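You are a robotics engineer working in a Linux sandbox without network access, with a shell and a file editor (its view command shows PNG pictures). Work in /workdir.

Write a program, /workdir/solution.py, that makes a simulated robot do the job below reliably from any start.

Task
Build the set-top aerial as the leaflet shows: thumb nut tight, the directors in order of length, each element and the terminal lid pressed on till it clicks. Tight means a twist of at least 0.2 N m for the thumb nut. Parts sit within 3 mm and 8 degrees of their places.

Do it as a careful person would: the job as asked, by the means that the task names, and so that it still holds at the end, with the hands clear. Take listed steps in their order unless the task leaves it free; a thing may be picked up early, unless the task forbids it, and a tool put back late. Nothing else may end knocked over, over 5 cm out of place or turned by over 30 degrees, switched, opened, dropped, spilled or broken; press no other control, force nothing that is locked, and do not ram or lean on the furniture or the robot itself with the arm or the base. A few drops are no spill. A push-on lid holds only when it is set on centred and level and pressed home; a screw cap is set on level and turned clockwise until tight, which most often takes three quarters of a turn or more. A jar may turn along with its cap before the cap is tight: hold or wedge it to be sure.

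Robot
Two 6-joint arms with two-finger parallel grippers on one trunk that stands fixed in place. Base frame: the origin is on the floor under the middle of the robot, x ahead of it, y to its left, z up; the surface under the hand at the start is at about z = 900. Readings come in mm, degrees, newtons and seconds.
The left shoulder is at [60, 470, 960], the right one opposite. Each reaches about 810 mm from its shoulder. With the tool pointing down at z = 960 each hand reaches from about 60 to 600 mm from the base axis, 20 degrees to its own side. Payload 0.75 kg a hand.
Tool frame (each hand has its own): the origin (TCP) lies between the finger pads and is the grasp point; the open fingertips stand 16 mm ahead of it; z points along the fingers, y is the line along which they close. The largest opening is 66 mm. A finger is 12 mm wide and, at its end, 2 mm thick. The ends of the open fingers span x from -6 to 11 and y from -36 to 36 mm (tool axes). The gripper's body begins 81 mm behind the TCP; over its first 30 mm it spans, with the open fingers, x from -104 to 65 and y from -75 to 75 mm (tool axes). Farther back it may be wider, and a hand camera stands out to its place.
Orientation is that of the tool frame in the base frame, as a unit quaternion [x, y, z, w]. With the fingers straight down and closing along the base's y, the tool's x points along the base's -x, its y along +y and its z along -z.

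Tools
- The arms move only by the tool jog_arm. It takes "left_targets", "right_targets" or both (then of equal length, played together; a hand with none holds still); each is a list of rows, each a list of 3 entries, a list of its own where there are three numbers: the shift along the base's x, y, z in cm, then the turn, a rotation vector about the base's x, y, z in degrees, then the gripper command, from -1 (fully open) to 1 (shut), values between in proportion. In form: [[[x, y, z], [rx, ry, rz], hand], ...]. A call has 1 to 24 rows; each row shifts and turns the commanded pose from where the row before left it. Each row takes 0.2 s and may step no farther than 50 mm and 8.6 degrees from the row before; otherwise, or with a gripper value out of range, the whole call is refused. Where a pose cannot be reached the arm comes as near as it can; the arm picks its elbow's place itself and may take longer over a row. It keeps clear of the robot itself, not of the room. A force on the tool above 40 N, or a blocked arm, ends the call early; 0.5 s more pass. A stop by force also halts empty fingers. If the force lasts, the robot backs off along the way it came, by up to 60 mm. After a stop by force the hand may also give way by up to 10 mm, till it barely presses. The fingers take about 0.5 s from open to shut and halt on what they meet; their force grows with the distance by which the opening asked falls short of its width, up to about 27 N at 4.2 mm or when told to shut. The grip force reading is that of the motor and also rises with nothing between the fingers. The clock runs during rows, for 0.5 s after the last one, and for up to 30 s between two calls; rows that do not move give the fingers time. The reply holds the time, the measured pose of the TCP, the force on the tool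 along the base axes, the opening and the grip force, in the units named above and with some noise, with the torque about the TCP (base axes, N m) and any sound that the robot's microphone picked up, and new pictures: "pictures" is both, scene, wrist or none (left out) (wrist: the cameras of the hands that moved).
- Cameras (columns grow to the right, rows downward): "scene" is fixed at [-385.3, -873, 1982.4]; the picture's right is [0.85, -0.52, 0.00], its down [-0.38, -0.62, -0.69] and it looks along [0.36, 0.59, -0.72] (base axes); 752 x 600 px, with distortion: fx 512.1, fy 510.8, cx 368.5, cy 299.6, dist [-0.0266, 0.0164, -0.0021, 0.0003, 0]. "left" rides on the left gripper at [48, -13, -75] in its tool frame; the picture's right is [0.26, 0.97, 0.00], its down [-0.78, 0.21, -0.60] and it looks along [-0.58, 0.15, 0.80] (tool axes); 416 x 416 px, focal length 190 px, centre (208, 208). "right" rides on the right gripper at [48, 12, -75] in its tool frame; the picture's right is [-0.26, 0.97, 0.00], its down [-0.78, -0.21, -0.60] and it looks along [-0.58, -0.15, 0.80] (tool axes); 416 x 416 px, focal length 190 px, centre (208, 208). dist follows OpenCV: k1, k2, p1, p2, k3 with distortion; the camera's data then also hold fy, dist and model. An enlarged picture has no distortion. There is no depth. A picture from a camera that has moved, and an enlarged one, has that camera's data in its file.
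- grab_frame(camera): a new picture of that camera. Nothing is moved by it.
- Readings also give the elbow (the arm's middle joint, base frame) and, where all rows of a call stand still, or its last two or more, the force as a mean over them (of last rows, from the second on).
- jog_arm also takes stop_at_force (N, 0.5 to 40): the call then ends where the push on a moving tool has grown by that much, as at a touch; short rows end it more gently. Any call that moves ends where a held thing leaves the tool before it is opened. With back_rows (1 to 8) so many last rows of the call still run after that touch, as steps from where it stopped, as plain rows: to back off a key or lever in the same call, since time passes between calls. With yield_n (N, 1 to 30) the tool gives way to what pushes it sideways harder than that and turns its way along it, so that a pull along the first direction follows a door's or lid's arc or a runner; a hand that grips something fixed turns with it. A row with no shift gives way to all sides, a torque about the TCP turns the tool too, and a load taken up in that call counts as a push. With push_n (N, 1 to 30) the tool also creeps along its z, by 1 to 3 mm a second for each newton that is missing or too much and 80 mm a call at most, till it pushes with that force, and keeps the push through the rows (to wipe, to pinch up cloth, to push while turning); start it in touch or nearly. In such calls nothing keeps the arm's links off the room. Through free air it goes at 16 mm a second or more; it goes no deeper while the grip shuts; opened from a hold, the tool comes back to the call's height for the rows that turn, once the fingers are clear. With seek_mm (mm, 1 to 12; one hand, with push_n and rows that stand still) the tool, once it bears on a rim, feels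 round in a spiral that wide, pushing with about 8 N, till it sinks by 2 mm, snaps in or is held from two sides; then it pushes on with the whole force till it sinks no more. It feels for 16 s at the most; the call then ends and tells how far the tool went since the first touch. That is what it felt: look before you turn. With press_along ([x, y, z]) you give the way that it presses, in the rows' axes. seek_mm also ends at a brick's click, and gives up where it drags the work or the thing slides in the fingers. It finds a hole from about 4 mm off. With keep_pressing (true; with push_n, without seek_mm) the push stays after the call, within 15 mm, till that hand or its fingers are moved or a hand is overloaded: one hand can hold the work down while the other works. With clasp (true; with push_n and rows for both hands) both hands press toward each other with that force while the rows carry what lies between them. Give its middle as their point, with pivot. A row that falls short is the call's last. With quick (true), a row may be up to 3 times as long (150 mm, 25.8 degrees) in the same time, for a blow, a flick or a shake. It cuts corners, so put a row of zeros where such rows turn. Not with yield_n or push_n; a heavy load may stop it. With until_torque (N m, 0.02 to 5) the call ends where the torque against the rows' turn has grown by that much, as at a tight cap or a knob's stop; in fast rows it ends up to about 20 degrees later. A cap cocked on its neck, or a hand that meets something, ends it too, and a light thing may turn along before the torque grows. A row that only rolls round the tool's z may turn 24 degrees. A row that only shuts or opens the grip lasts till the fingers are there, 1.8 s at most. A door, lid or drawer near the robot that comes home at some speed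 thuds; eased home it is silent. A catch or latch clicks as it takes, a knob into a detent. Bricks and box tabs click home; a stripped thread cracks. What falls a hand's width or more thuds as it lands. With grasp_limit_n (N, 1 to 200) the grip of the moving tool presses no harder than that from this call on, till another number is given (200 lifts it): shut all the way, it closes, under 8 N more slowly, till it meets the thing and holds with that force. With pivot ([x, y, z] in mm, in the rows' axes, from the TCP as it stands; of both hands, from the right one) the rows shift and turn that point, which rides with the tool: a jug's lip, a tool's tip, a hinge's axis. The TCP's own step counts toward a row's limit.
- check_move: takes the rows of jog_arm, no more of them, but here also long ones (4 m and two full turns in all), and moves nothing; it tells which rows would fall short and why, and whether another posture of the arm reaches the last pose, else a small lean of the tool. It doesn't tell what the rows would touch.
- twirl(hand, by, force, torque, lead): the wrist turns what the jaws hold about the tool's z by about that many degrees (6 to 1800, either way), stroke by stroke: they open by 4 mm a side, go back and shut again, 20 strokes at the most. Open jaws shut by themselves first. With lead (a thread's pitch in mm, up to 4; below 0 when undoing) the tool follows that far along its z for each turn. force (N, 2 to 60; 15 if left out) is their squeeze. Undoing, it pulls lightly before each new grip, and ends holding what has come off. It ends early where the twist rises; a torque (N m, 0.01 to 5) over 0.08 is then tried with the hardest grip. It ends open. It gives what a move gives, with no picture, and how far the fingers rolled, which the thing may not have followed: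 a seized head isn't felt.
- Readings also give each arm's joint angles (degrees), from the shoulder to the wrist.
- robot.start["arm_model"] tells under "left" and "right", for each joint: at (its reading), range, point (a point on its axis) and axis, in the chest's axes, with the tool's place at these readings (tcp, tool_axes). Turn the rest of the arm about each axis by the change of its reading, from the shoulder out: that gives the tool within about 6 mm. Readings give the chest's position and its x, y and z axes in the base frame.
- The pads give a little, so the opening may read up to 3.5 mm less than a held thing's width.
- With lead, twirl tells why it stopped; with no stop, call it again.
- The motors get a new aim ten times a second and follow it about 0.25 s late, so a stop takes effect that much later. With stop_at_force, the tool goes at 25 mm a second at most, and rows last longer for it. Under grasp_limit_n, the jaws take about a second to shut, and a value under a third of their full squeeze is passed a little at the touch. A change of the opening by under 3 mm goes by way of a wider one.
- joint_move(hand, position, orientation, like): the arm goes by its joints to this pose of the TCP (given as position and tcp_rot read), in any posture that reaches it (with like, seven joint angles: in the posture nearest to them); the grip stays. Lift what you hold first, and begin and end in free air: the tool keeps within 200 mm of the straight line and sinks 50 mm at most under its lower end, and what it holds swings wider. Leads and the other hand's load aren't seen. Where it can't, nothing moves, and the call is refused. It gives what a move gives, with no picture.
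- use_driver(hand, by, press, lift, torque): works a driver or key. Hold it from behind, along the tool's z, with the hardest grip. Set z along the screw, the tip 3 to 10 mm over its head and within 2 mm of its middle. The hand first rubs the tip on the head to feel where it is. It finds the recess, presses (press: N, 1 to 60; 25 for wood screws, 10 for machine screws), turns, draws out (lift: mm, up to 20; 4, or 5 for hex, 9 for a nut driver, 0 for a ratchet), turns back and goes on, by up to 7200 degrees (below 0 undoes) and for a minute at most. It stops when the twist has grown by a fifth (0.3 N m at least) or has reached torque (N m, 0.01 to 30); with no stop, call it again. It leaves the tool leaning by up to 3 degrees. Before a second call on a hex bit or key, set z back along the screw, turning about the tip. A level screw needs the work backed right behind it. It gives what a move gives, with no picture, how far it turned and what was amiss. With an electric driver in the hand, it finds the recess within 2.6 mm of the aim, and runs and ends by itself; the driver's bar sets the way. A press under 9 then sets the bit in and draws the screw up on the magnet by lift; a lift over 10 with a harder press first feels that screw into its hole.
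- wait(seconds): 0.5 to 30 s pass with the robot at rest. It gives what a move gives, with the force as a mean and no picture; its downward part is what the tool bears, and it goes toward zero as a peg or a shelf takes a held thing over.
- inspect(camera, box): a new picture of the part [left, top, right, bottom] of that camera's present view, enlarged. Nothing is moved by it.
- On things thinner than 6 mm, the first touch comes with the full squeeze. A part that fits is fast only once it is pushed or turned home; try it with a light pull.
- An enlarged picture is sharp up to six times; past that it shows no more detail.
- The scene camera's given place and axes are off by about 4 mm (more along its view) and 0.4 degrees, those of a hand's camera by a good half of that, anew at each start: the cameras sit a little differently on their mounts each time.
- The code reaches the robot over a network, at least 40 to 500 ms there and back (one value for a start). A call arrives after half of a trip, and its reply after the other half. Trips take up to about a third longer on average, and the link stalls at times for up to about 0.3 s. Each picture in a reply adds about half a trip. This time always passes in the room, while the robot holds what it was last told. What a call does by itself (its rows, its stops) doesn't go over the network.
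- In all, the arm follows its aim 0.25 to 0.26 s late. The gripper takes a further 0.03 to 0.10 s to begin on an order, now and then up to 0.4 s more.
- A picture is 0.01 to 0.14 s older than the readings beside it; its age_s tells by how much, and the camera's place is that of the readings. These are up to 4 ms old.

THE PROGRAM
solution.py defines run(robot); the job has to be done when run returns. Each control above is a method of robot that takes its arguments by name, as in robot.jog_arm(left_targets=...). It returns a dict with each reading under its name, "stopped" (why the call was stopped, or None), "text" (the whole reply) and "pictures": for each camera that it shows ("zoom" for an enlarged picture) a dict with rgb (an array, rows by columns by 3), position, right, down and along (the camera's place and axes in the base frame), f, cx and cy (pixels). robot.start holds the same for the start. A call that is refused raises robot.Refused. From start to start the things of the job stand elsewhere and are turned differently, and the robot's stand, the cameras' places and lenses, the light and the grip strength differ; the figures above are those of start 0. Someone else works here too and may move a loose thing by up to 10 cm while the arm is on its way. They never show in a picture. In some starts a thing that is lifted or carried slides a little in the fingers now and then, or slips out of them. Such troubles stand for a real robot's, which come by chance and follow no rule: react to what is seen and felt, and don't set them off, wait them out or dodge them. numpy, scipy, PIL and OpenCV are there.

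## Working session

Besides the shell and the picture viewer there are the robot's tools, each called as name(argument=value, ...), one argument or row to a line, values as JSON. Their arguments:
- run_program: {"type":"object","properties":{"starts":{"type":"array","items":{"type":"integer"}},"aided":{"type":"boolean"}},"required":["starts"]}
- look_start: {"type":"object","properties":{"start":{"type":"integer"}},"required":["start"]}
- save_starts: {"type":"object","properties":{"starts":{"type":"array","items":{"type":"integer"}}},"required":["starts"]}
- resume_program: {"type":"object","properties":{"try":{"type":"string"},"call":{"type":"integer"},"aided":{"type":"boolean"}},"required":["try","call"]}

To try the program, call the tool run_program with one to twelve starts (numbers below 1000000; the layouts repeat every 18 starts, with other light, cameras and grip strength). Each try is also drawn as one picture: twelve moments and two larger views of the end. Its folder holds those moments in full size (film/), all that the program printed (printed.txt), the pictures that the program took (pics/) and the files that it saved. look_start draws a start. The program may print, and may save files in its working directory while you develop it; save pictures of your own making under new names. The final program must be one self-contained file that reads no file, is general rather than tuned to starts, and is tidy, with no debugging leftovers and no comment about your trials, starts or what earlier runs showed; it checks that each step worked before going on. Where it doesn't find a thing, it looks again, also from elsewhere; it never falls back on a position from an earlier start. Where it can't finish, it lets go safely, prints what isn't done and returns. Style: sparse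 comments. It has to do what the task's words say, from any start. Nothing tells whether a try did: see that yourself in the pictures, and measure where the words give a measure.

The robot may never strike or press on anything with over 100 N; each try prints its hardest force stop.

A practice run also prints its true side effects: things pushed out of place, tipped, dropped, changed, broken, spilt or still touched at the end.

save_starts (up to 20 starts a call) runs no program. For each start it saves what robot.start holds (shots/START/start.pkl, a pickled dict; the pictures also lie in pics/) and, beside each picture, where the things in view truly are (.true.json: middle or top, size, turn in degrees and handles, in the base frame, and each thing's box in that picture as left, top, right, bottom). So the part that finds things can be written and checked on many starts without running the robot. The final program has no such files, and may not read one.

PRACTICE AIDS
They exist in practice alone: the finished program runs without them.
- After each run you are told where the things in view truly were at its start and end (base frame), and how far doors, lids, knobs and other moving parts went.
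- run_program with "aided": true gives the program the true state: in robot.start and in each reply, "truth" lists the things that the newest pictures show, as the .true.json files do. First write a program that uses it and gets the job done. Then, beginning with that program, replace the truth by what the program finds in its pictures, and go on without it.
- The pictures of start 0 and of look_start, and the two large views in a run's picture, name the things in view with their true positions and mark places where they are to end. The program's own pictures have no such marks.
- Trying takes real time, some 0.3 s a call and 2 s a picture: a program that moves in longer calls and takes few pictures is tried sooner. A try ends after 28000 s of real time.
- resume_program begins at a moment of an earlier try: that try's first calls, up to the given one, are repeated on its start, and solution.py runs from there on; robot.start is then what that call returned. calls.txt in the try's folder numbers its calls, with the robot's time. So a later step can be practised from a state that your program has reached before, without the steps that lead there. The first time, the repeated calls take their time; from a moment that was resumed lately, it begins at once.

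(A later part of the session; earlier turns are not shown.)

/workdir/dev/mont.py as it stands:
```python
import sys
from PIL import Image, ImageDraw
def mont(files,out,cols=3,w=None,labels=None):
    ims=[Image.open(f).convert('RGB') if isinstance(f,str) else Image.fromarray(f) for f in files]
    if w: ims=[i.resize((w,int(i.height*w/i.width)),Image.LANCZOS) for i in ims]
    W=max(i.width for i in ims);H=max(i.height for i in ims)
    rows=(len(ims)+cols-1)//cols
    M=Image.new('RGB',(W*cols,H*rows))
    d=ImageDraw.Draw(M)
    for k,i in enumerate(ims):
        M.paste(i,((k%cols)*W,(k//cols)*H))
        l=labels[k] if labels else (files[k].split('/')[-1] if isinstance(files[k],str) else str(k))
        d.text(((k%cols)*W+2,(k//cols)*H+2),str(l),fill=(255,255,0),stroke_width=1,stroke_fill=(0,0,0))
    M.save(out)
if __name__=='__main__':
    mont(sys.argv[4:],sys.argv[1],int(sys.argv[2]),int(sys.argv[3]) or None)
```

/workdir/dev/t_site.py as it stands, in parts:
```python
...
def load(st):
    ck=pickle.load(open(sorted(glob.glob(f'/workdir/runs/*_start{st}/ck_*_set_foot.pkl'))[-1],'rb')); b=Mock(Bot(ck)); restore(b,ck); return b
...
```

resume_program(
  try="021_start0",
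  call=51,
  aided=true,
)

```text
start 0: the program ran to its end; ended at 2416 s after 1086 calls; force stops 0; side effects: none; picture: runs/022_start0/film.png
truly, at the start (base frame, mm): aerial foot middle [491.0, -126.0, 923.0], turned -93.0 degrees; mast middle [380.0, -294.0, 963.0], turned 172.0 degrees; boom middle [275.0, -155.0, 907.0], turned -90.0 degrees; thumb nut middle [405.0, -381.0, 907.0], turned 74.0 degrees; reflector middle [405.0, -600.0, 954.0], turned -90.0 degrees; dipole middle [482.0, -547.0, 923.0], turned -95.0 degrees; director middle [425.0, 161.0, 926.0], turned -86.0 degrees; director middle [417.0, 269.0, 926.0], turned -86.0 degrees; director middle [484.0, 90.0, 919.0], turned -85.0 degrees; director middle [422.0, 197.0, 926.0], turned -86.0 degrees; director middle [281.0, 69.0, 926.0], turned 3.0 degrees; director middle [420.0, 233.0, 926.0], turned -86.0 degrees; director middle [243.0, 50.0, 911.0], turned -177.0 degrees; terminal lid middle [397.0, -667.0, 908.0], turned 173.0 degrees; director board middle [425.0, 161.0, 912.0], turned -86.0 degrees; fittings board middle [405.0, -520.0, 915.0], turned -90.0 degrees
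truly, at the end (base frame, mm): aerial foot middle [466.0, -191.0, 923.0], turned -73.0 degrees; boom middle [480.0, -240.0, 1015.0], turned -74.0 degrees; reflector middle [238.0, 152.0, 909.0], turned 20.0 degrees; dipole middle [482.0, -547.0, 923.0], turned -95.0 degrees; director middle [424.0, 160.0, 928.0], turned -86.0 degrees; director middle [417.0, 269.0, 926.0], turned -86.0 degrees; director middle [291.0, 6.0, 911.0], turned -26.0 degrees; director middle [422.0, 197.0, 926.0], turned -86.0 degrees; director middle [385.0, -444.0, 919.0], turned 35.0 degrees; director middle [420.0, 233.0, 926.0], turned -86.0 degrees; director middle [232.0, 56.0, 909.0], turned 102.0 degrees; terminal lid middle [397.0, -667.0, 908.0], turned 173.0 degrees; fittings board middle [405.0, -520.0, 915.0], turned -90.0 degrees; director board middle [425.0, 161.0, 912.0], turned -86.0 degrees; lid middle [440.0, -755.0, 1110.0], turned -90.0 degrees
Trying again: the mast slipped out of the fingers.
Trying again: the right hand is held up.
Trying again: the right hand is held up.
Trying again: the reflector does not go onto its seat.
Trying again: the reflector is nowhere to be seen.
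Trying again: the reflector is nowhere to be seen.
Trying again: the reflector is nowhere to be seen.
Trying again: the reflector is nowhere to be seen.
Stopped: the reflector is nowhere to be seen. Not done: reflector, dipole, lid, red, orange, yellow, green, blue, purple, white.
calls 1137 real 2721 cpu 211 mem 685
```

```bash
cd /workdir; cat > dev/lg <<'E'
#!/bin/sh
# lg run [from] [to] [all]
R=$(ls -d /workdir/runs/$1* | tail -1)
awk -v a=${2:-0} -v b=${3:-99999} -v all=${4:-0} '/^#/{n=substr($1,2)+0} n>=a&&n<=b{ if($0~/^#/){ if(all&&$2!~/grab|insp/ || $0~/heard|the /) print } else if($0!~/^< *rest|^> *(examine|carry|persist|line_up|lower|press |close_on|review)|^< *(carry|meeting|locate|persist|fetch|grip|move_aside|clear|set_foot|line_up)/) print n,$0}' $R/log.txt | sed 's/jog_ //; s/  */ /g; s/true //; s/<([0-9, ]*)>//g' | cut -c1-170
E
dev/lg 022 0 420
```

```text
 == set_foot call 51 time 98 real 0 cpu 1
 > set_foot 
 > choose_site 
 < choose_site -> [(470.0 -200.0 900.0 y-75 t0.0) ] 18s
 > clear blue (470.0 -200.0 900.0 y-75 t0.0) 
 > locate blue
55 < examine blue -> True (282.4 68.4 925.0 y3 t2.6) s0.64 [d[ 1.3 -0.5 1. ] y3 t0.0] 
55 > move_aside blue [foot mast boom nut reflector] 
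55 > fetch blue 
55 > grip right blue (0.0 -5.1 18.8 y90 t170.0) 18
63 < feel blue [v63] -> (281.2 63.7 949.5 y4 t12.7) s0.53 [d[ 0.2 -3.8 -2.6] y3 t0.0] 
63 > put_down blue 
66 < feel blue [v66] -> (387.7 -449.1 939.3 y36 t0.6) s0.70 [d[ 0.7 -3.1 -2.7] y35 t12.0] 
70 < put_down blue  -> (387.4 -450.7 916.4 y36 t0.1) s0.70 [d[ 2.4 -6.7 -0.6] y35 t10.0] 
70 > locate foot
75 < examine foot -> True (491.8 -126.8 903.1 y-93 t0.1) s0.57 [d[ 0.9 -0.8 4.1] y-93 t0.0] 
75 > slide 
77 > grip right foot (4.4 0.0 39.3 y180 t170.0) 31.80
90 < slide  ->  
90 > locate foot
94 < examine foot -> True (463.6 -191.6 901.2 y-74 t0.5) s0.54 [d[ 0.8 -1.6 2.2] y-74 t0.0] 
94 > slide 
95 > grip right foot (3.2 0.0 40.0 y180 t180.0) 31.80
110 < slide  ->  
110 > locate foot
114 < examine foot -> True (464.4 -191.2 900.2 y-74 t0.5) s0.45 [d[ 0.3 -1. 1.2] y-74 t0.0] 
114 > slide 
115 > grip right foot (3.2 0.0 40.0 y180 t180.0) 31.80
131 < slide  ->  
131 > locate foot
137 < examine foot -> True (466.1 -192.4 901.5 y-73 t0.3) s0.62 [d[ 0.1 -1.3 2.5] y-73 t0.0] 
137 == fit_part_mast call 137 time 281 real 334 cpu 27
137 > locate mast
141 < examine mast -> True (378.3 -295.3 902.8 y-8 t0.6) s0.51 [d[-1.3 -1.8 2.8] y172 t0.0] 
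141 > fetch mast 
141 > grip right mast (1.5 0.0 104.9 y180 t170.0) 23.80
149 < feel mast [v149] -> (378.1 -294.2 944.1 y-9 t2.2) s0.42 [d[ 0.4 -1.2 10. ] y171 t2.0] 
149 > insert mast
#150 R [449.0 -209.2 1078.9] F[9.9 4.6 4.1] w0.2/20.7 stopped in row 20 (right hand): the held thing left the tool; the commanded pose is now th 
150 ! carry mast  :: the mast slipped out of the fingers
150 ! insert mast :: the mast slipped out of the fingers
150 > withdraw 
152 > locate mast
156 < examine mast -> False (444.4 -217.3 969.4 y77 t3.7) s0.42 [d[ 46.4 99.5 121.8] y-157 t87.0] 
170 < examine mast -> True (377.4 -258.4 908.6 y22 t86.4) s0.58 [d[ 0.3 -2.5 2.1] y-157 t87.0] 
170 > fetch mast 
170 > grip right mast (0.0 10.5 96.6 y-90 t130.0) 39.70
179 < feel mast [v179] -> (379.2 -256.2 958.3 y23 t86.3) s0.57 [d[ 0.2 -1.3 2.4] y-157 t86.0] 
179 > insert mast
186 < feel mast [v184 v186] -> (463.1 -192.8 959.1 y-73 t1.2) s0.55 [d[ 0. -0.9 3.6] y-73 t1.0] 
186 < track foot [v184 v186] -> True (466.3 -192.6 902.7 y-73 t0.4) s0.59 [d[ 0.3 -1.7 3.7] y-73 t0.0] 
186 < watch mast -> True (463.2 -193.0 959.4 y-73 t1.2) s0.56 [d[ 0.2 -1.1 3.8] y-73 t1.0] 
189 < feel mast [v188 v189] -> (467.1 -191.8 953.5 y-73 t0.4) s0.54 [d[-0.1 -0.3 4. ] y-73 t1.0] 
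189 < track foot [v188 v189] -> True (466.3 -192.7 902.8 y-73 t0.5) s0.55 [d[ 0.4 -1.8 3.8] y-73 t0.0] 
189 < watch mast -> True (467.0 -191.8 953.6 y-73 t0.5) s0.54 [d[-0.1 -0.3 4.1] y-73 t1.0] 
198 < lower mast (457.0 -196.6 1011.2 y17 t129.6) -> True (467.3 -191.9 916.1 y-73 t0.7) s0.54 [d[ 0.7 -1.3 4.1] y-73 t0.0] 
201 < insert mast -> (467.5 -191.6 916.0 y-73 t1.0) s0.54 [d[ 0.6 -1.1 4. ] y-73 t0.0] 
205 < track mast [v203 v205] -> True (466.9 -191.7 914.9 y-73 t0.2) s0.51 [d[ 0.7 -0.9 2.9] y-73 t0.0] 
205 < review mast -> True 
205 == fit_part_boom call 205 time 412 real 560 cpu 35
205 > locate boom
209 < examine boom -> True (275.5 -158.3 916.2 y-90 t177.3) s0.73 [d[ 0.9 -3.2 1.3] y-90 t0.0] 
209 > fetch boom 
209 > grip left boom (-51.4 -0.0 -3.3 y-0 t20.0) 15
217 < feel boom [v217] -> (275.7 -157.5 960.5 y-90 t177.7) s0.76 [d[ 0. -2.5 -2.9] y-90 t1.0] 
217 > hand_over boom 
221 < feel boom [v219 v221] -> (372.0 -43.3 1132.2 y-64 t129.3) s0.39 [d[ 1.1 -2. 4. ] y-64 t51.0] 
225 < feel boom [v224 v225] -> (371.7 -43.6 1132.5 y-64 t129.7) s0.31 [d[ 1.9 -3.3 3.2] y-64 t51.0] 
233 < hand_over boom  -> 119 
234 < feel boom [v234] -> (372.1 -40.0 1132.5 y-64 t129.7) s0.25 [d[ 0.3 -1.7 3.2] y-64 t51.0] 
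234 > insert boom
239 < feel boom [v237 v239] -> (479.9 -239.2 1054.1 y-73 t1.1) s0.50 [d[ 0.1 -1.2 2.6] y-73 t179.0] 
239 < track mast [v237 v239] -> True (465.7 -191.6 914.6 y-73 t0.2) s0.69 [d[-0.1 -0.8 2.6] y-73 t0.0] 
239 < watch boom -> True (479.8 -239.2 1054.5 y-73 t0.7) s0.48 [d[-0.1 -1.2 3. ] y-73 t179.0] 
242 < feel boom [v241 v242] -> (479.9 -237.9 1044.7 y-73 t0.7) s0.49 [d[-0. 0.1 3.2] y-73 t179.0] 
242 < track mast [v241 v242] -> True (464.3 -188.4 912.5 y-73 t0.5) s0.64 [d[-1.2 2.3 0.5] y-73 t0.0] 
242 < watch boom -> True (479.7 -237.5 1045.0 y-73 t0.3) s0.50 [d[-0.2 0.5 3.5] y-73 t179.0] 
251 < lower boom (478.5 -235.0 1028.3 y-73 t129.7) -> True (479.9 -237.6 1010.6 y-74 t0.8) s0.50 [d[-0. 0.3 3.1] y-73 t179.0] 
254 < insert boom -> (480.5 -240.9 1008.1 y-73 t0.6) s0.50 [d[ 0.5 -0.9 3.1] y-73 t174.0] 
258 < track boom [v256 v258] -> True (481.2 -239.3 1004.6 y-73 t6.5) s0.33 [d[ 1.5 -0.1 -0.4] y-73 t174.0] 
258 < review boom -> True 
258 == fit_part_nut call 258 time 511 real 769 cpu 39
258 > locate nut
262 < examine nut -> True (403.8 -383.0 902.0 y-106 t0.3) s0.84 [d[-1.2 -1.9 2. ] y74 t0.0] 
262 > fetch nut 
262 > grip right nut (-2.3 2.3 21.0 y-45 t180.0) 24.80
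269 < feel nut [v269] -> (405.4 -383.2 931.8 y-106 t2.0) s0.72 [d[ 0.1 -1.2 1.8] y74 t1.0] 
269 > insert nut
274 < feel nut [v272 v274] -> (465.6 -187.7 1049.9 y-73 t1.3) s0.50 [d[-0.3 -0.8 2.4] y-33 t2.0] 
274 < track mast [v272 v274] -> True (464.9 -188.7 915.1 y-73 t0.7) s0.32 [d[-1.3 2.5 2.6] y-73 t1.0] 
274 < watch nut -> True (465.7 -187.6 1049.9 y-73 t1.3) s0.48 [d[-0.2 -0.8 2.4] y-33 t2.0] 
277 ! line_up nut 0 :: the right hand is held up
277 ! insert nut :: the right hand is held up
277 > withdraw 
278 > put_down nut 
280 < feel nut [v280] -> (403.2 -363.0 926.8 y-26 t0.5) s0.62 [d[ 0.2 -2. 2.3] y33 t2.0] 
284 < put_down nut  -> (406.7 -363.6 901.4 y-26 t0.0) s0.62 [d[ 0.7 -1.6 1.4] y28 t0.0] 
284 > locate nut
289 < examine nut -> True (405.3 -363.6 902.7 y-31 t0.8) s0.80 [d[-0.8 -1.5 2.7] y28 t0.0] 
289 > fetch nut 
289 > grip right nut (-0.8 3.1 21.0 y-75 t180.0) 24.80
296 < feel nut [v296] -> (406.2 -363.8 931.9 y-33 t0.4) s0.72 [d[ 0.2 -0.8 2.4] y27 t0.0] 
296 > insert nut
300 < feel nut [v299 v300] -> (464.4 -191.0 1050.3 y-73 t0.4) s0.47 [d[-0.6 -1. 2.3] y-142 t1.0] 
300 < track mast [v299 v300] -> True (465.3 -189.3 916.9 y-73 t0.9) s0.43 [d[-0.8 1.7 4.4] y-73 t1.0] 
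300 < watch nut -> True (464.4 -191.0 1050.3 y-73 t0.5) s0.47 [d[-0.6 -1. 2.3] y-142 t1.0] 
305 < lower nut (465.1 -194.5 1047.5 y92 t177.4) -> False (465.7 -190.1 1040.5 y-73 t2.0) s0.47 [d[-0.4 -1.3 2.5] y-143 t3.0] 
308 < feel nut [v307 v308] -> (465.5 -191.3 1049.8 y-73 t2.0) s0.48 [d[-0.5 -1.1 2.3] y-143 t2.0] 
308 < track mast [v307 v308] -> True (465.3 -189.4 917.0 y-73 t0.9) s0.44 [d[-0.9 1.7 4.5] y-73 t1.0] 
308 < watch nut -> True (465.5 -191.3 1049.8 y-73 t2.0) s0.47 [d[-0.5 -1. 2.3] y-143 t2.0] 
317 < lower nut (465.1 -194.9 1047.4 y92 t174.4) -> True (465.4 -191.8 1034.6 y-73 t1.0) s0.47 [d[ 0.4 -1. 2.6] y-143 t5.0] 
320 < insert nut -> (465.4 -194.5 1032.1 y-73 t0.4) s0.47 [d[-0.6 -1.5 3.1] y-143 t1.0] 
326 < track nut [v323 v326] -> True (466.3 -194.2 1031.0 y-75 t0.4) s0.69 [d[ 0.3 -1.3 2. ] y-143 t1.0] 
326 < review nut -> True 
326 == tighten call 326 time 640 real 1020 cpu 44
326 > tighten 
333 < track boom [v329 v333] -> True (480.0 -240.1 1007.7 y-73 t6.4) s0.42 [d[-0.8 -0.9 3.2] y-73 t173.0] 
333 < track nut [v329 v333] -> True (466.0 -194.9 1031.3 y-76 t0.2) s0.56 [d[-0. -1.9 2.3] y-143 t1.0] 
346 < track boom [v344 v346] -> True (481.2 -244.8 1007.0 y-72 t6.6) s0.41 [d[ 0.4 -5.6 2.5] y-72 t173.0] 
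346 < track nut [v344 v346] -> True (465.5 -195.4 1030.8 y-73 t0.2) s0.66 [d[-0.5 -2.3 2.3] y-67 t1.0] 
349 ! tighten :: the right hand is held up
349 > withdraw 
351 > tighten 
354 < track boom [v353 v354] -> True (481.0 -239.4 1007.6 y-72 t6.5) s0.46 [d[-0.8 -0.2 3.6] y-72 t173.0] 
354 < track nut [v353 v354] -> True (466.7 -194.3 1030.4 y-73 t0.2) s0.63 [d[-0.3 -1.3 1.9] y-69 t1.0] 
367 < track boom [v365 v367] -> True (478.9 -239.2 1007.8 y-74 t6.3) s0.46 [d[-0.9 0. 3.3] y-73 t173.0] 
367 < track nut [v365 v367] -> True (465.9 -194.5 1029.6 y-74 t0.3) s0.63 [d[-0.2 -1.5 2.1] y17 t1.0] 
381 < track boom [v379 v381] -> True (478.7 -238.8 1007.5 y-72 t6.5) s0.41 [d[-1.2 0.3 3. ] y-72 t173.0] 
381 < track nut [v379 v381] -> True (464.0 -195.2 1029.0 y-73 t0.4) s0.59 [d[-0.9 -1.3 2.5] y107 t2.0] 
393 < track boom [v392 v393] -> True (479.4 -237.6 1007.9 y-73 t6.3) s0.46 [d[-1.4 1.6 3.4] y-73 t173.0] 
393 < track nut [v392 v393] -> True (466.0 -194.5 1028.3 y-73 t0.2) s0.67 [d[ 0. -1.5 2.3] y-163 t1.0] 
407 < track boom [v406 v407] -> True (479.4 -241.2 1007.8 y-74 t5.3) s0.47 [d[-0.5 -1.9 2.8] y-74 t175.0] 
407 < track nut [v406 v407] -> True (465.7 -194.6 1027.5 y-73 t0.2) s0.59 [d[-0.3 -1.6 2. ] y-75 t1.0] 
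```

```bash
cd /workdir; dev/lg 022 420 760 | grep -v "track boom.*t[56]\.[0-9])" | cut -c1-150; python - <<'E'
import glob,os,pickle,numpy as np
f=open('runs/022_start0/calls.pkl','rb'); T={}
try:
    while 1: n,name,k,r=pickle.load(f); T[n]=r.get('time')
except EOFError: pass
P=[(int(x.split('/')[-1][:4]),os.path.getmtime(x)) for x in sorted(glob.glob('runs/022_start0/rec/*.png'))]
P=[p for p in P if T[p[0]]]
A=np.array([(1,b[0]-a[0]-1,T[b[0]]-T[a[0]]) for a,b in zip(P,P[1:])]); y=np.diff([p[1] for p in P]); print(len(P),np.linalg.lstsq(A,y)[0],A.sum(0))
E
```

```text
422 < track boom [v420 v422] -> True (479.1 -241.6 1008.6 y-74 t3.7) s0.46 [d[-0.8 -2.1 2.6] y-74 t176.0] 
422 < track nut [v420 v422] -> True (465.4 -194.5 1026.2 y-74 t0.2) s0.57 [d[-0.6 -1.5 1.7] y11 t1.0] 
436 < track boom [v435 v436] -> True (479.2 -242.1 1009.4 y-74 t2.2) s0.46 [d[-0.7 -2.4 3.4] y-74 t178.0] 
436 < track nut [v435 v436] -> True (465.5 -194.2 1025.5 y-73 t0.1) s0.55 [d[-0.5 -1.2 2. ] y95 t1.0] 
#444 R [464.1 -188.6 1043.9] F[-2.7 -2.4 -3.7] w25.0/26.6 {'until_torque': 0.11} stopped in row 15 (right hand): the torque grew by the amount asked; 
444 > twist_home right 0.05
448 < twist right -> -0.01 
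452 < twist right -> 0.11 
456 < twist right -> 0.04 
460 < twist right -> 0.15 
464 < twist right -> 0.22 
468 < twist right -> 0.26 
472 < twist right -> 0.26 
476 < twist right -> 0.32 
476 < twist_home right 0.05 -> True 
478 > find_aerial 
478 > locate foot
482 < examine foot -> True (466.0 -192.8 901.5 y-73 t0.3) s0.53 [d[ 0. -1.7 2.5] y-73 t0.0] 
486 < track mast [v484 v486] -> True (465.9 -192.2 915.2 y-73 t0.8) s0.54 [d[-0.1 -1.1 2.7] y-73 t1.0] 
486 < review mast -> True 
490 < track boom [v488 v490] -> True (480.1 -241.8 1009.5 y-74 t0.9) s0.37 [d[ 0.1 -1.9 2.5] y-74 t179.0] 
490 < review boom -> True 
490 < find_aerial -> 2s
490 < tighten -> 7s
490 == fit_part_reflector call 490 time 963 real 1584 cpu 52
490 > locate reflector
494 < examine reflector -> True (404.0 -601.6 926.7 y-90 t0.5) s0.66 [d[-1.2 -1.6 2.7] y-90 t0.0] 
494 > fetch reflector 
494 > grip right reflector (0.0 -45.8 74.4 y-90 t160.0) 6.00
504 < feel reflector [v504] -> (404.5 -602.4 953.5 y-91 t1.4) s0.51 [d[-1.1 -1.7 1.5] y-90 t1.0] 
504 > hand_over reflector 
511 < feel reflector [v509 v511] -> (356.0 53.3 968.5 y-85 t22.3) s0.56 [d[ 1.3 -1. 2.7] y-85 t23.0] 
514 < feel reflector [v513 v514] -> (355.0 54.1 967.0 y-85 t22.2) s0.70 [d[ 0.3 -0.2 1.3] y-85 t23.0] 
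525 < hand_over reflector  -> 39 2s
526 < feel reflector [v526] -> (356.4 54.8 965.2 y-85 t22.0) s0.77 [d[ 1.8 -0.4 1.5] y-85 t23.0] 
526 > insert reflector
530 < feel reflector [v528 v530] -> (421.3 -39.8 1050.2 y-75 t1.2) s0.55 [d[0.6 0.6 2.7] y-74 t2.0] 
530 < track boom [v528 v530] -> True (479.6 -241.5 1009.7 y-74 t1.1) s0.51 [d[-0.4 -1.6 2.7] y-74 t179.0] 
530 < watch reflector -> True (421.2 -39.8 1050.2 y-75 t1.2) s0.55 [d[0.5 0.6 2.7] y-74 t2.0] 
534 < feel reflector [v533 v534] -> (421.8 -39.1 1043.0 y-74 t1.6) s0.57 [d[0.6 0.1 2.4] y-73 t2.0] 
534 < track boom [v533 v534] -> True (480.8 -241.0 1008.9 y-74 t1.2) s0.48 [d[ 0.8 -1.1 1.9] y-74 t179.0] 
534 < watch reflector -> True (421.8 -39.1 1042.9 y-74 t1.7) s0.56 [d[0.6 0.1 2.4] y-73 t2.0] 
541 < lower reflector (418.1 -29.6 1080.5 y-73 t120.7) -> True (420.7 -41.5 1030.8 y-74 t1.0) s0.56 [d[1.3 0.1 2.8] y-73 t1.0] 
547 < press reflector 9 -> False (416.3 -37.8 1028.1 y-78 t7.9) s0.56 [d[-0.1 0.9 1.8] y-77 t9.0] 
549 < feel reflector [v548 v549] -> (417.7 -40.2 1028.3 y-78 t8.6) s0.56 [d[ 1.2 -0.2 1.9] y-77 t9.0] 
549 < track boom [v548 v549] -> True (479.3 -240.1 1013.0 y-74 t2.5) s0.46 [d[ 1.1 -4.8 3. ] y-74 t178.0] 
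549 < watch reflector -> True (417.8 -40.3 1028.3 y-78 t8.7) s0.57 [d[ 1.3 -0.2 2. ] y-77 t9.0] 
552 < feel reflector [v551 v552] -> (419.9 -43.2 1043.0 y-74 t2.3) s0.55 [d[0.8 0.3 2.5] y-73 t2.0] 
552 < track boom [v551 v552] -> True (480.2 -241.0 1009.7 y-74 t1.1) s0.45 [d[ 0.1 -1.1 2.7] y-74 t179.0] 
552 < watch reflector -> True (419.9 -43.2 1043.0 y-74 t2.3) s0.55 [d[0.8 0.3 2.5] y-73 t2.0] 
557 < feel reflector [v555 v557] -> (422.3 -39.5 1041.4 y-74 t1.7) s0.54 [d[ 1. -0.4 2.4] y-73 t2.0] 
557 < track boom [v555 v557] -> True (479.7 -241.2 1009.9 y-74 t1.0) s0.50 [d[-0.4 -1.4 2.9] y-74 t179.0] 
557 < watch reflector -> True (422.2 -39.4 1041.3 y-74 t1.9) s0.53 [d[ 1. -0.4 2.3] y-73 t2.0] 
564 < lower reflector (418.5 -28.8 1080.9 y-72 t122.5) -> True (423.5 -41.7 1031.8 y-74 t1.1) s0.53 [d[0.9 0.1 1.8] y-74 t1.0] 
570 < press reflector 9 -> False (424.3 -38.6 1028.9 y-78 t9.3) s0.53 [d[1.1 0.6 2.5] y-77 t9.0] 
572 < feel reflector [v571 v572] -> (424.4 -39.6 1029.1 y-77 t8.9) s0.58 [d[1.2 0.2 1.8] y-77 t9.0] 
572 < track boom [v571 v572] -> True (480.4 -239.4 1012.4 y-74 t1.8) s0.51 [d[ 0.4 -4.1 2.4] y-74 t178.0] 
572 < watch reflector -> True (424.3 -39.6 1029.2 y-77 t8.9) s0.58 [d[1.1 0.2 1.8] y-77 t9.0] 
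575 < feel reflector [v574 v575] -> (423.3 -41.5 1042.3 y-74 t1.0) s0.56 [d[0.8 0.3 2.3] y-74 t1.0] 
575 < track boom [v574 v575] -> True (480.1 -241.1 1009.2 y-74 t1.2) s0.48 [d[ 0.1 -1.2 2.2] y-74 t179.0] 
575 < watch reflector -> True (423.3 -41.4 1042.3 y-74 t1.0) s0.53 [d[0.8 0.3 2.3] y-74 t1.0] 
582 < lower reflector (418.2 -30.2 1080.8 y-72 t123.4) -> True (422.9 -39.8 1031.3 y-74 t1.2) s0.53 [d[0.7 0.6 2.8] y-73 t1.0] 
588 < press reflector 9 -> False (420.8 -29.4 1027.6 y-77 t8.6) s0.53 [d[0.6 2.2 1.8] y-77 t6.0] 
590 < feel reflector [v589 v590] -> (421.4 -34.9 1027.5 y-77 t6.8) s0.51 [d[ 0.8 -0.2 1.8] y-77 t6.0] 
590 < track boom [v589 v590] -> True (480.0 -240.3 1013.6 y-74 t2.6) s0.46 [d[ 0.9 -5. 3. ] y-74 t178.0] 
590 < watch reflector -> True (421.4 -35.0 1027.7 y-77 t6.8) s0.52 [d[ 0.8 -0.1 2. ] y-77 t6.0] 
593 < feel reflector [v592 v593] -> (420.8 -44.4 1043.0 y-74 t4.7) s0.56 [d[0.3 0. 2.4] y-74 t4.0] 
593 < track boom [v592 v593] -> True (479.4 -241.5 1010.0 y-74 t1.1) s0.48 [d[-0.6 -1.7 3. ] y-74 t179.0] 
593 < watch reflector -> True (420.8 -44.4 1043.0 y-74 t4.6) s0.56 [d[0.3 0. 2.4] y-74 t4.0] 
598 < feel reflector [v597 v598] -> (421.5 -39.8 1042.8 y-74 t1.0) s0.54 [d[ 1.1 -0.2 2.3] y-74 t1.0] 
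598 < track boom [v597 v598] -> True (479.1 -241.4 1010.5 y-74 t1.0) s0.51 [d[-0.9 -1.5 3.5] y-74 t179.0] 
598 < watch reflector -> True (421.5 -39.8 1042.8 y-74 t1.0) s0.51 [d[ 1.1 -0.2 2.3] y-74 t1.0] 
605 < lower reflector (418.2 -28.5 1081.9 y-74 t129.5) -> True (424.0 -39.5 1030.8 y-74 t1.1) s0.51 [d[0.6 0.2 2.3] y-73 t1.0] 
611 < press reflector 9 -> False (423.3 -32.8 1028.7 y-75 t6.7) s0.51 [d[0.8 0.6 2. ] y-75 t6.0] 
613 < feel reflector [v612 v613] -> (423.6 -34.5 1028.5 y-75 t6.0) s0.49 [d[ 0.9 -0.1 1.8] y-75 t6.0] 
613 < track boom [v612 v613] -> True (480.9 -240.3 1012.3 y-74 t2.0) s0.43 [d[ 1.8 -5.1 2.3] y-74 t178.0] 
613 < watch reflector -> True (423.7 -34.5 1028.6 y-75 t5.9) s0.51 [d[ 0.9 -0.1 2. ] y-75 t6.0] 
616 < feel reflector [v615 v616] -> (422.4 -41.6 1044.4 y-74 t1.5) s0.57 [d[1. 0.1 2.9] y-73 t1.0] 
616 < track boom [v615 v616] -> True (479.9 -241.2 1009.5 y-74 t1.2) s0.49 [d[-0.1 -1.4 2.5] y-74 t179.0] 
616 < watch reflector -> True (422.4 -41.6 1044.3 y-74 t1.5) s0.56 [d[0.9 0.1 2.8] y-73 t1.0] 
619 < lower reflector (417.0 -29.8 1082.0 y-73 t131.7) -> True (421.1 -40.4 1032.4 y-74 t1.1) s0.56 [d[0.9 0. 2.4] y-73 t1.0] 
625 < press reflector 9 -> False (418.6 -30.2 1028.5 y-75 t7.6) s0.56 [d[0.5 1.3 2.2] y-75 t5.0] 
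627 < feel reflector [v626 v627] -> (419.0 -33.5 1028.1 y-75 t5.5) s0.49 [d[ 0.6 -0.1 2. ] y-75 t5.0] 
627 < track boom [v626 v627] -> True (479.9 -240.8 1013.3 y-74 t2.4) s0.47 [d[ 0.8 -5.5 3.3] y-74 t178.0] 
627 < watch reflector -> True (419.0 -33.7 1028.3 y-75 t5.4) s0.49 [d[ 0.6 -0.3 2.1] y-75 t5.0] 
628 ! insert reflector :: the reflector does not go onto its seat
628 > withdraw 
628 > put_down reflector 
630 < feel reflector [v630] -> (389.5 127.0 941.9 y-96 t0.1) s0.63 [d[ 2.5 -0.9 1.9] y-96 t1.0] 
634 < put_down reflector  -> (390.5 125.1 920.4 y-96 t0.9) s0.63 [d[ 9.2 37.5 29.4] y-4 t90.0] 
634 > locate reflector
638 < examine reflector -> False (390.5 125.1 920.4 y-96 t0.9) s0.63 [d[ 9.2 37.5 29.4] y4 t91.0] 
653 < examine reflector -> False (386.1 144.4 924.0 y2 t91.0) s0.33 [d[ 2.8 26. 2. ] y4 t91.0] 
666 < examine reflector -> True (377.1 19.3 920.1 y3 t88.9) s0.37 [d[ -1.6 -38.3 -0.8] y4 t91.0] 
666 > clear yellow (466.0 -192.8 901.5 y-73 t0.3)
666 > locate yellow
670 < examine yellow -> True (486.2 83.1 918.3 y-71 t4.8) s0.49 [d[ 1.3 -1.8 1.3] y-71 t6.0] 
670 > move_aside yellow [foot mast boom nut reflector] 
670 > fetch yellow 
670 > grip left yellow (0.0 39.2 18.4 y-90 t160.0) 5
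682 < feel yellow [v682] -> (483.0 84.7 944.0 y-71 t5.3) s0.30 [d[ 3.1 -1.1 0.5] y-71 t7.0] 
682 > hand_over yellow 
687 < feel yellow [v684 v687] -> (306.8 129.6 1035.6 y-63 t41.5) s0.40 [d[ 1.6 -0.9 1.4] y-65 t39.0] 
691 < feel yellow [v690 v691] -> (307.1 130.2 1035.8 y-64 t41.4) s0.48 [d[ 1.9 -0.4 1.2] y-65 t39.0] 
701 < hand_over yellow  -> 71 
702 < feel yellow [v702] -> (304.1 135.8 1034.5 y-57 t41.4) s0.22 [d[-1.1 5.2 -0.6] y-65 t39.0] 
702 > hand_over yellow 
706 < feel yellow [v704 v706] -> (376.3 109.3 1000.6 y-99 t53.8) s0.55 [d[ 2.2 -0.7 3.1] y-98 t49.0] 
709 < feel yellow [v708 v709] -> (377.0 109.4 999.3 y-99 t53.5) s0.60 [d[ 3. -1.6 1.8] y-98 t49.0] 
716 < hand_over yellow  -> 10 
717 < feel yellow [v717] -> (377.8 108.4 998.0 y-100 t54.8) s0.76 [d[ 3.4 -2.6 -0.1] y-98 t51.0] 
717 > put_down yellow 
719 < feel yellow [v719] -> (289.9 2.6 936.4 y-26 t10.8) s0.71 [d[ 2.2 0. -0.2] y-26 t9.0] 
723 < put_down yellow  -> (292.8 5.7 909.5 y-27 t0.2) s0.71 [d[ 1.8 -0.3 0.5] y-26 t0.0] 
723 > locate reflector
727 < examine reflector -> False (377.1 19.3 920.1 y3 t88.9) s0.37 [d[ 141.4 -102.3 11.2] y20 t93.0] 
744 < examine reflector -> False (241.6 125.3 921.5 y39 t82.4) s0.41 [d[ 6.3 3.4 16. ] y20 t93.0] Traceback (most recent call last):
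  File "<stdin>", line 8, in <module>
    _assert_2d(a, b)
    ~~~~~~~~~~^^^^^^
    raise LinAlgError('%d-dimensional array given. Array must be '
            'two-dimensional' % a.ndim)
numpy.linalg.LinAlgError: 1-dimensional array given. Array must be two-dimensional
```

```bash
cd /workdir; ls runs/022_start0 runs/022_start0/rec | head -30; ls runs/022_start0/pics | wc -l; du -sh runs; df -h . | tail -1; dev/lg 022 534 548 1 | grep '^#'; dev/lg 022 272 277 1 | grep '^#'; dev/lg 022 333 349 1 | grep '^#'
```

```text
runs/022_start0:
calls.pkl
calls.txt
ck_137_fit_part_mast.pkl
ck_205_fit_part_boom.pkl
ck_258_fit_part_nut.pkl
ck_326_tighten.pkl
ck_490_fit_part_reflector.pkl
ck_51_set_foot.pkl
film
film.png
log.txt
pics
printed.txt
rec
solution.py
start.pkl

runs/022_start0/rec:
0053_right.pkl
0053_right.png
0055_left.pkl
0055_left.png
0058_right.pkl
0058_right.png
0063_right.pkl
0063_right.png
0066_right.pkl
0066_right.png
0072_right.pkl
662
1.2G	runs
/dev/vda        252G  2.7G   79G   4% /
#535 L [416.9 -28.2 1086.7] F[8.2 -7.9 0.6] w17.2/27.1 
#536 L [417.0 -29.3 1087.1] F[-6.3 5.9 -2.6] w17.2/27.1 
#537 L [417.5 -30.0 1086.9] F[-0.9 0.7 1.1] w17.2/27.1 
#538 L [418.7 -28.3 1085.1] F[6.6 -8.7 0.6] w17.2/27.0 
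#539 L [418.6 -27.8 1088.1] F[8.6 -7.9 1.0] w17.2/27.1 
#540 L [416.9 -30.3 1080.4] F[0.4 -0.6 3.5] w17.2/26.5 
#541 L [416.1 -30.4 1077.0] F[0.7 -0.9 3.0] w17.2/26.9 
#542 L [415.5 -29.9 1074.7] F[1.5 -1.2 5.7] w17.2/27.1 
#543 L [414.5 -29.7 1072.9] F[1.8 -3.4 10.6] w17.2/26.8 
#544 L [411.9 -29.5 1072.5] F[2.5 -3.4 13.7] w17.2/26.9 
#545 L [408.5 -28.5 1071.8] F[1.1 -1.9 14.8] w17.2/27.0 
#546 L [407.7 -29.0 1073.5] F[2.7 -3.8 7.7] w17.2/27.1 
#547 L [407.4 -29.4 1074.2] F[2.0 -2.3 7.1] w17.2/27.1 
#273 L [384.4 -40.1 1161.4] F[-0.3 -1.7 2.8] w30.5/0.0 
#275 R [464.7 -189.3 1063.0] F[10.6 6.4 4.6] w24.5/26.6 
#276 R [463.6 -189.2 1063.7] F[9.3 6.8 2.4] w24.5/26.9 
#277 R [463.2 -191.6 1059.2] F[6.3 4.0 3.6] w24.5/26.9 
#334 R [465.9 -192.1 1051.5] F[10.7 7.1 4.0] w40.5/0.0 
#335 R [466.5 -191.5 1050.4] F[8.9 6.6 3.9] w40.5/0.0 
#336 R [465.4 -190.3 1050.1] F[-6.1 -4.3 -2.6] w40.5/0.0 
#337 R [465.4 -189.7 1049.9] F[1.6 1.1 2.2] w23.6/26.8 
#338 R [463.9 -188.8 1049.5] F[-5.3 -3.7 0.6] w23.2/27.4 {'until_torque': 0.11} 
#339 R [464.1 -187.7 1048.9] F[-3.2 -1.8 -1.0] w23.1/26.8 {'until_torque': 0.11} 
#340 R [464.1 -187.7 1048.9] F[-1.2 -0.5 0.5] w41.4/0.1 
#341 R [463.8 -188.3 1055.4] F[10.2 7.7 3.4] w41.4/0.1 
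#342 R [463.4 -191.3 1057.3] F[5.1 4.0 1.2] w41.4/0.1 
#343 R [463.0 -192.2 1058.1] F[8.7 5.7 3.6] w41.4/0.0 
#345 R [455.3 -307.4 1133.7] F[7.8 -0.4 1.7] w41.4/0.0 
#347 R [463.5 -211.3 1063.9] F[-9.1 -3.8 -4.4] w41.4/0.1 
#348 R [467.3 -196.2 1058.5] F[-7.5 -6.4 5.5] w40.9/0.0 
#349 R [467.8 -194.8 1057.9] F[2.0 -2.2 21.1] w40.4/0.0 
```

```bash
cd /workdir; rm -f tmp/a.png; R=runs/022_start0/rec; python dev/mont.py tmp/a.png 4 380 $R/0058*.png $R/0063*.png $R/014[2-8]*.png $R/0149*.png $R/0207*.png $R/0209*.png $R/0488*.png $R/0490*.png $R/0533*.png $R/0534*.png $R/0548*.png $R/0549*.png; dev/lg 022 141 150 1 | grep '^#'; dev/lg 022 77 90 1 | grep '^#'
```

```text
#142 R [316.7 -257.4 1075.7] F[-2.7 -2.0 -0.8] w40.0/0.1 
#143 R [376.2 -292.7 1038.9] F[1.3 0.7 2.9] w40.0/0.0 
#145 R [376.3 -290.9 1025.3] F[0.3 1.3 3.2] w40.0/0.1 
#146 R [380.5 -291.7 1005.2] F[0.8 1.1 2.7] w40.0/0.1 
#147 R [380.6 -291.4 1004.8] F[-0.5 0.9 5.9] w23.2/27.7 
#148 R [381.4 -292.1 1054.3] F[1.0 1.7 -4.2] w22.8/26.6 
#150 R [449.0 -209.2 1078.9] F[9.9 4.6 4.1] w0.2/20.7 stopped in row 20 (right hand): the held thing left the tool; the commanded pose is now th 
#77 L [268.6 371.9 1189.9] F[3.6 -2.7 4.3] w65.9/0.1 
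#78 R [490.2 -130.8 973.8] F[-8.0 -6.7 -2.6] w47.9/0.1 
#80 R [489.9 -131.8 958.3] F[10.6 7.8 1.3] w47.9/0.1 
#81 R [489.5 -128.7 938.0] F[-1.3 -1.4 2.4] w47.9/0.0 
#82 R [490.9 -127.9 938.1] F[-7.1 -4.5 -0.5] w47.9/0.0 
#83 R [490.8 -127.3 938.5] F[-3.3 -3.1 3.5] w31.5/27.2 
#84 R [463.3 -182.0 938.9] F[10.1 12.6 -0.8] w32.0/27.2 
#85 R [462.4 -185.1 939.0] F[10.7 11.9 -0.4] w32.0/27.0 
#86 R [463.4 -191.4 938.9] F[-8.8 2.9 -0.1] w32.0/27.6 
#87 R [464.2 -193.0 938.8] F[4.7 1.4 2.5] w31.8/26.9 
#88 R [464.2 -193.1 938.8] F[4.7 2.4 1.8] w31.8/26.6 
#89 R [463.7 -192.8 939.1] F[-2.9 -1.9 -1.7] w47.8/0.0 
#90 R [466.6 -199.8 972.3] F[0.5 1.1 -3.5] w47.8/0.1 
```

View /workdir/tmp/a.png

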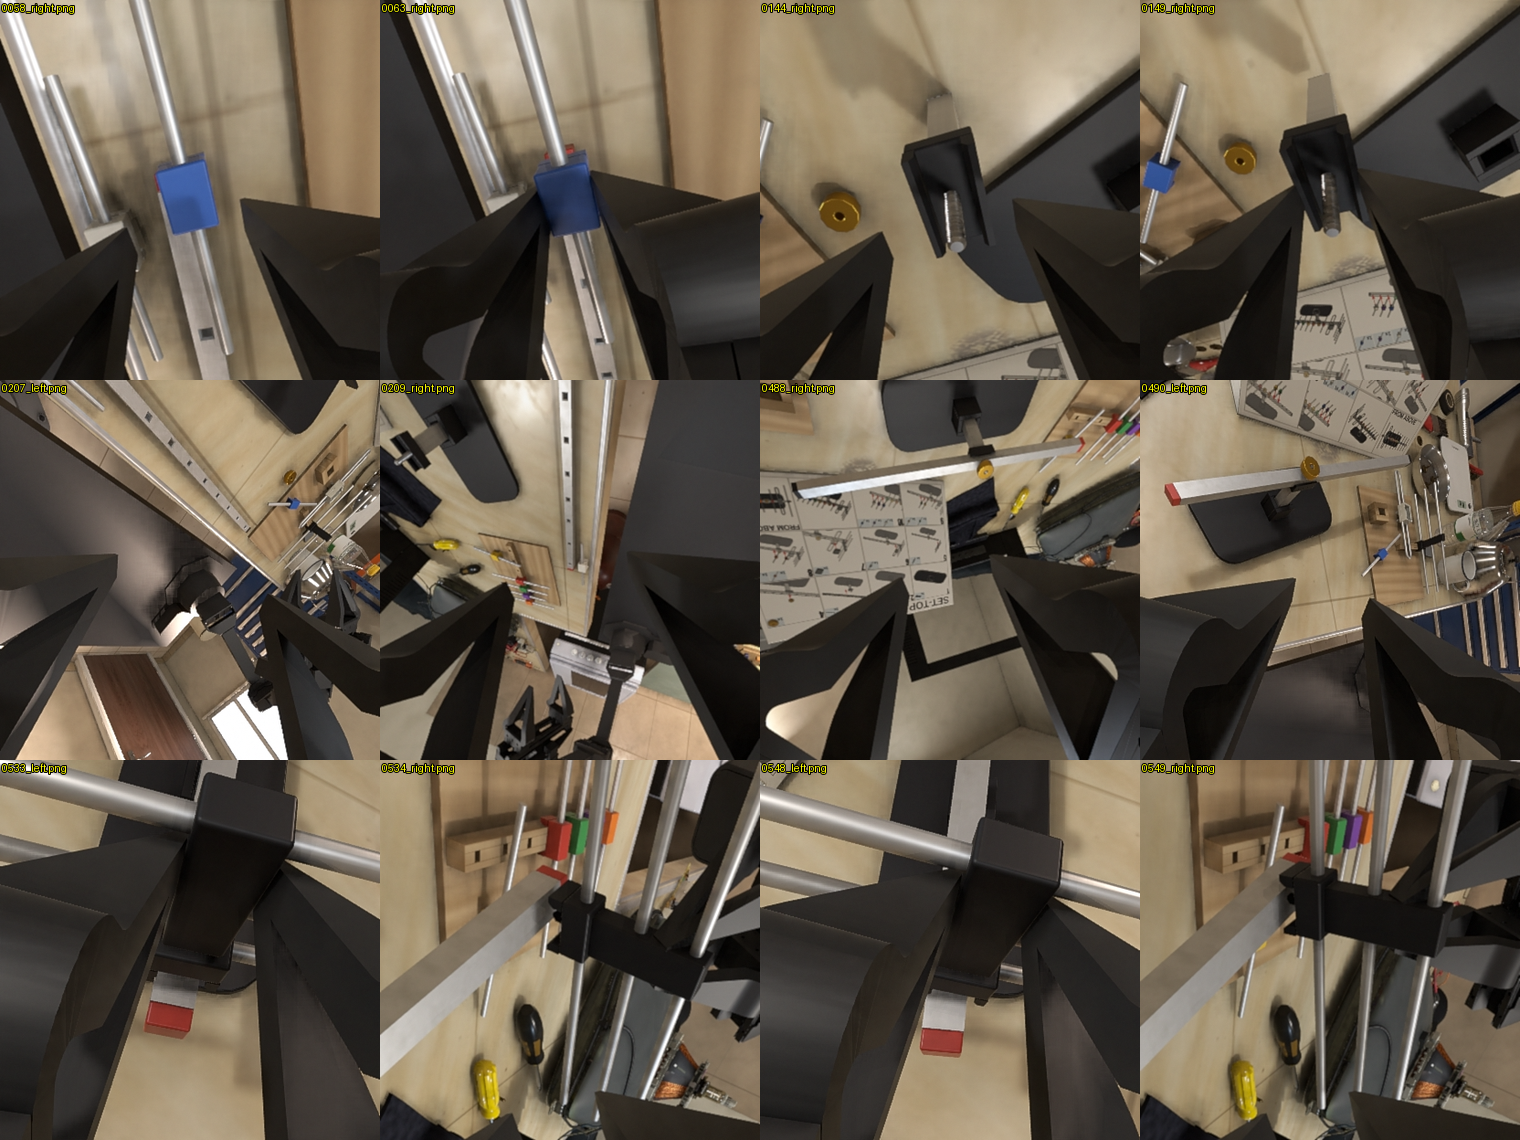

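```bash
cd /workdir; cat > dev/cl.py <<'E'
import pickle,sys,glob,numpy as np
np.set_printoptions(precision=1,suppress=True,linewidth=200)
def calls(run):
    f=open(sorted(glob.glob(f'/workdir/runs/{run}*'))[0]+'/calls.pkl','rb'); T={}
    try:
        while 1: n,name,k,r=pickle.load(f); T[n]=name,k,r
    except EOFError: return T
if __name__=='__main__':
  T=calls(sys.argv[1])
  for n in range(int(sys.argv[2]),int(sys.argv[3])+1):
    name,k,r=T[n]
    for h in('left','right'):
        if h+'_targets' in k:
            R=k[h+'_targets']; print(n,h[0],len(R),10*np.sum([x[0] for x in R],0),np.sum([x[1] for x in R],0),np.array(r[h+'_position']),np.delete(r[h+'_joint angles'],2),np.array(r[h+'_contact_force']),r[h+'_width'],r.get('heard') or '',(r['stopped'] or '')[:70],[l[:80] for l in r['text'].split('\n') if 'short' in l or 'reach' in l] or '')
E
python dev/cl.py 022 270 278;python dev/cl.py 022 301 320; python dev/cl.py 022 83 89
```

```text
270 r 24 [ 55.3 188.9 111.8] [  22.1    9.9 -111.3] [ 467.2 -191.  1066.9] [ 33.3  27.7  49.2   2.8 100.5 118.5] [-9.2 -5.9 -6.2] 24.5   
271 r 2 [-1.4  4.2 -0.6] [-0.   0.6 -2.9] [ 465.5 -187.8 1066.6] [ 33.7  28.4  48.    2.8 101.5 121.7] [-8.3 -6.6 -5.3] 24.5   
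273 l 12 [ 73.1 -28.6 -87.8] [-32.6  38.2  30.8] [ 384.4  -40.1 1161.4] [ 57.   13.2  74.2   3.5  29.5 -14.9] [-0.3 -1.7  2.8] 30.5   
275 r 2 [-4.3 -4.9  6.1] [ 0.4 -2.3 -0.1] [ 464.7 -189.3 1063. ] [ 34.   26.9  51.2   1.9  99.  122.4] [10.6  6.4  4.6] 24.5   
276 r 1 [ 0.  -2.1 -0. ] [0.4 0.1 0.1] [ 463.6 -189.2 1063.7] [ 33.9  26.3  52.    2.3  98.3 121.8] [9.3 6.8 2.4] 24.5   
277 r 1 [  0.3   0.7 -10. ] [-1.4  1.   0. ] [ 463.2 -191.6 1059.2] [ 33.9  26.3  52.9   1.8  98.2 121.8] [6.3 4.  3.6] 24.5   
278 r 5 [ 1.5  1.7 26.4] [ 0.3 -0.1 -0.1] [ 463.5 -191.5 1089.4] [ 33.9  28.3  43.6   1.8 105.1 122. ] [-8.9 -7.8 -5.8] 24.5   
301 r 2 [-3.7 -2.7  5.3] [ 2.  -0.7  0. ] [ 464.2 -190.7 1063.4] [ 33.9  27.   51.    1.9  99.5 121.8] [10.5  6.9  4.2] 24.4   
302 r 4 [ 0.6  0.3 -7.5] [0.1 0.1 0.2] [ 465.1 -190.3 1058.8] [ 33.7  26.4  52.8   2.4  97.7 121.6] [9.9 6.2 5.2] 24.4   
303 r 21 [ 3.   2.  -9.8] [0.  1.3 0.1] [ 465.4 -189.8 1058.6] [ 33.8  27.   51.9   2.3  98.5 121.8] [-4.8 -3.1 -0.9] 24.4   
304 r 4 [-3.3 -1.4  5.1] [ 0.5 -1.1  0.1] [ 464.6 -190.2 1058.6] [ 33.7  25.9  53.7   2.4  96.8 121.7] [8.7 5.4 8.5] 24.4   
305 r 21 [ 3.4  1.4 -9.7] [ 0.3  1.5 -0.1] [ 464.8 -189.7 1058.2] [ 33.8  26.   53.6   2.2  96.9 121.9] [-4.  -3.6  3.2] 24.4   
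306 r 3 [ 0.2 -0.8 15.2] [-0.2 -0.1 -0.1] [ 464.9 -190.1 1067.5] [ 33.8  27.4  49.4   2.2 100.5 121.8] [-8.3 -5.9 -5.5] 24.4   
309 r 2 [-3.8 -2.3  5.7] [ 3.7 -0.7  0.5] [ 463.9 -190.7 1064.2] [ 32.8  25.5  53.4   4.6  97.1 120.7] [11.4  7.8  3.1] 24.4   
310 r 1 [ 0.7 -0.4 -0.7] [ 0.2  0.1 -0.4] [ 464.7 -191.7 1064.1] [ 32.6  25.4  53.5   4.9  97.1 120.6] [ 0.4  0.7 -2.2] 24.4   
311 r 1 [-1.1  2.  -0.7] [-0.3 -0.3  0.3] [ 465.2 -191.9 1062.4] [ 32.5  25.4  53.9   4.9  96.7 120.6] [9.4 5.3 3.2] 24.4   
312 r 1 [ 2.5  2.8 -8.5] [-0.8  0.9  0.1] [ 465.  -191.4 1062.3] [ 32.7  25.4  53.9   4.5  96.6 120.8] [-4.5 -3.2 -2.5] 24.4   
313 r 1 [-0.8  0.8  1.3] [0.3 0.2 0.2] [ 464.6 -190.3 1063.4] [ 32.7  25.7  53.3   4.8  97.1 120.8] [-7.9 -5.2 -5.1] 24.4   
314 r 4 [-1.6 -4.8  2. ] [ 0.5 -1.2 -0.2] [ 463.7 -190.9 1058.8] [ 32.7  25.1  55.1   4.8  95.7 120.6] [9.5 6.9 3.6] 24.4   
315 r 21 [ 3.   2.2 -9.5] [0.2 1.3 0.1] [ 464.1 -190.8 1058.7] [ 32.8  25.1  55.2   4.7  95.6 120.9] [-8.1 -4.1 -2.7] 24.4   
316 r 4 [-3.  -1.9  4.9] [ 0.6 -1.  -0. ] [ 463.3 -191.4 1058.7] [ 32.7  24.1  56.8   4.9  94.2 120.7] [8.8 5.3 7. ] 24.4   
317 r 21 [ 3.1  1.9 -9.6] [0.1 1.3 0.1] [ 464.8 -191.8 1052.2] [ 32.7  24.7  57.    4.6  94.1 120.6] [-7.7 -3.5 -3.5] 24.4   
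318 r 3 [-0.9 -1.9 -5. ] [-0.9  0.3 -0.2] [ 464.9 -194.2 1049.7] [ 32.6  24.8  57.3   4.   94.2 120.6] [-4.1 -2.2 -1.6] 24.4   
319 r 2 [0. 0. 0.] [0. 0. 0.] [ 464.8 -194.2 1049.7] [ 32.6  24.8  57.3   4.   94.3 120.6] [-1.6 -1.2 -0.3] 40.5   
320 r 4 [ 0.6 -4.4 38.2] [ 0.1 -0.3 -0.3] [ 463.6 -196.4 1087.6] [ 32.5  26.4  47.4   4.  102.5 121.2] [-8.8 -4.4 -5.5] 40.5   
83 r 2 [0. 0. 0.] [0. 0. 0.] [ 490.8 -127.3  938.5] [ 35.7  36.2  59.9   8.   76.3 127.3] [-3.3 -3.1  3.5] 31.5   
84 r 24 [-19.9 -72.9   8.9] [-0.4 -1.5 17.4] [ 463.3 -182.   938.9] [ 31.1  26.2  77.   11.6  72.3 104.1] [10.1 12.6 -0.8] 32.0   
85 r 1 [-0.9 -3.  -0.2] [-0.1 -0.   0.8] [ 462.4 -185.1  939. ] [ 30.9  25.7  77.8  11.6  72.2 103. ] [10.7 11.9 -0.4] 32.0   
86 r 1 [  8.6 -12.8  -9.8] [-0.8  0.9  0.7] [ 463.4 -191.4  938.9] [ 30.1  25.7  77.8  11.8  73.  100.4] [-8.8  2.9 -0.1] 32.0   
87 r 3 [-15.4  24.    5.4] [1.8 0.2 0.6] [ 464.2 -193.   938.8] [29.8 25.8 77.7 11.9 73.2 99.8] [4.7 1.4 2.5] 31.8   
88 r 3 [ 0.8 -1.6 -0.1] [-0.1  0.   0.4] [ 464.2 -193.1  938.8] [29.8 25.7 77.8 12.  73.1 99.8] [4.7 2.4 1.8] 31.8   
89 r 2 [0. 0. 0.] [0. 0. 0.] [ 463.7 -192.8  939.1] [29.8 25.7 77.8 12.1 73.3 99.4] [-2.9 -1.9 -1.7] 47.8   
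```

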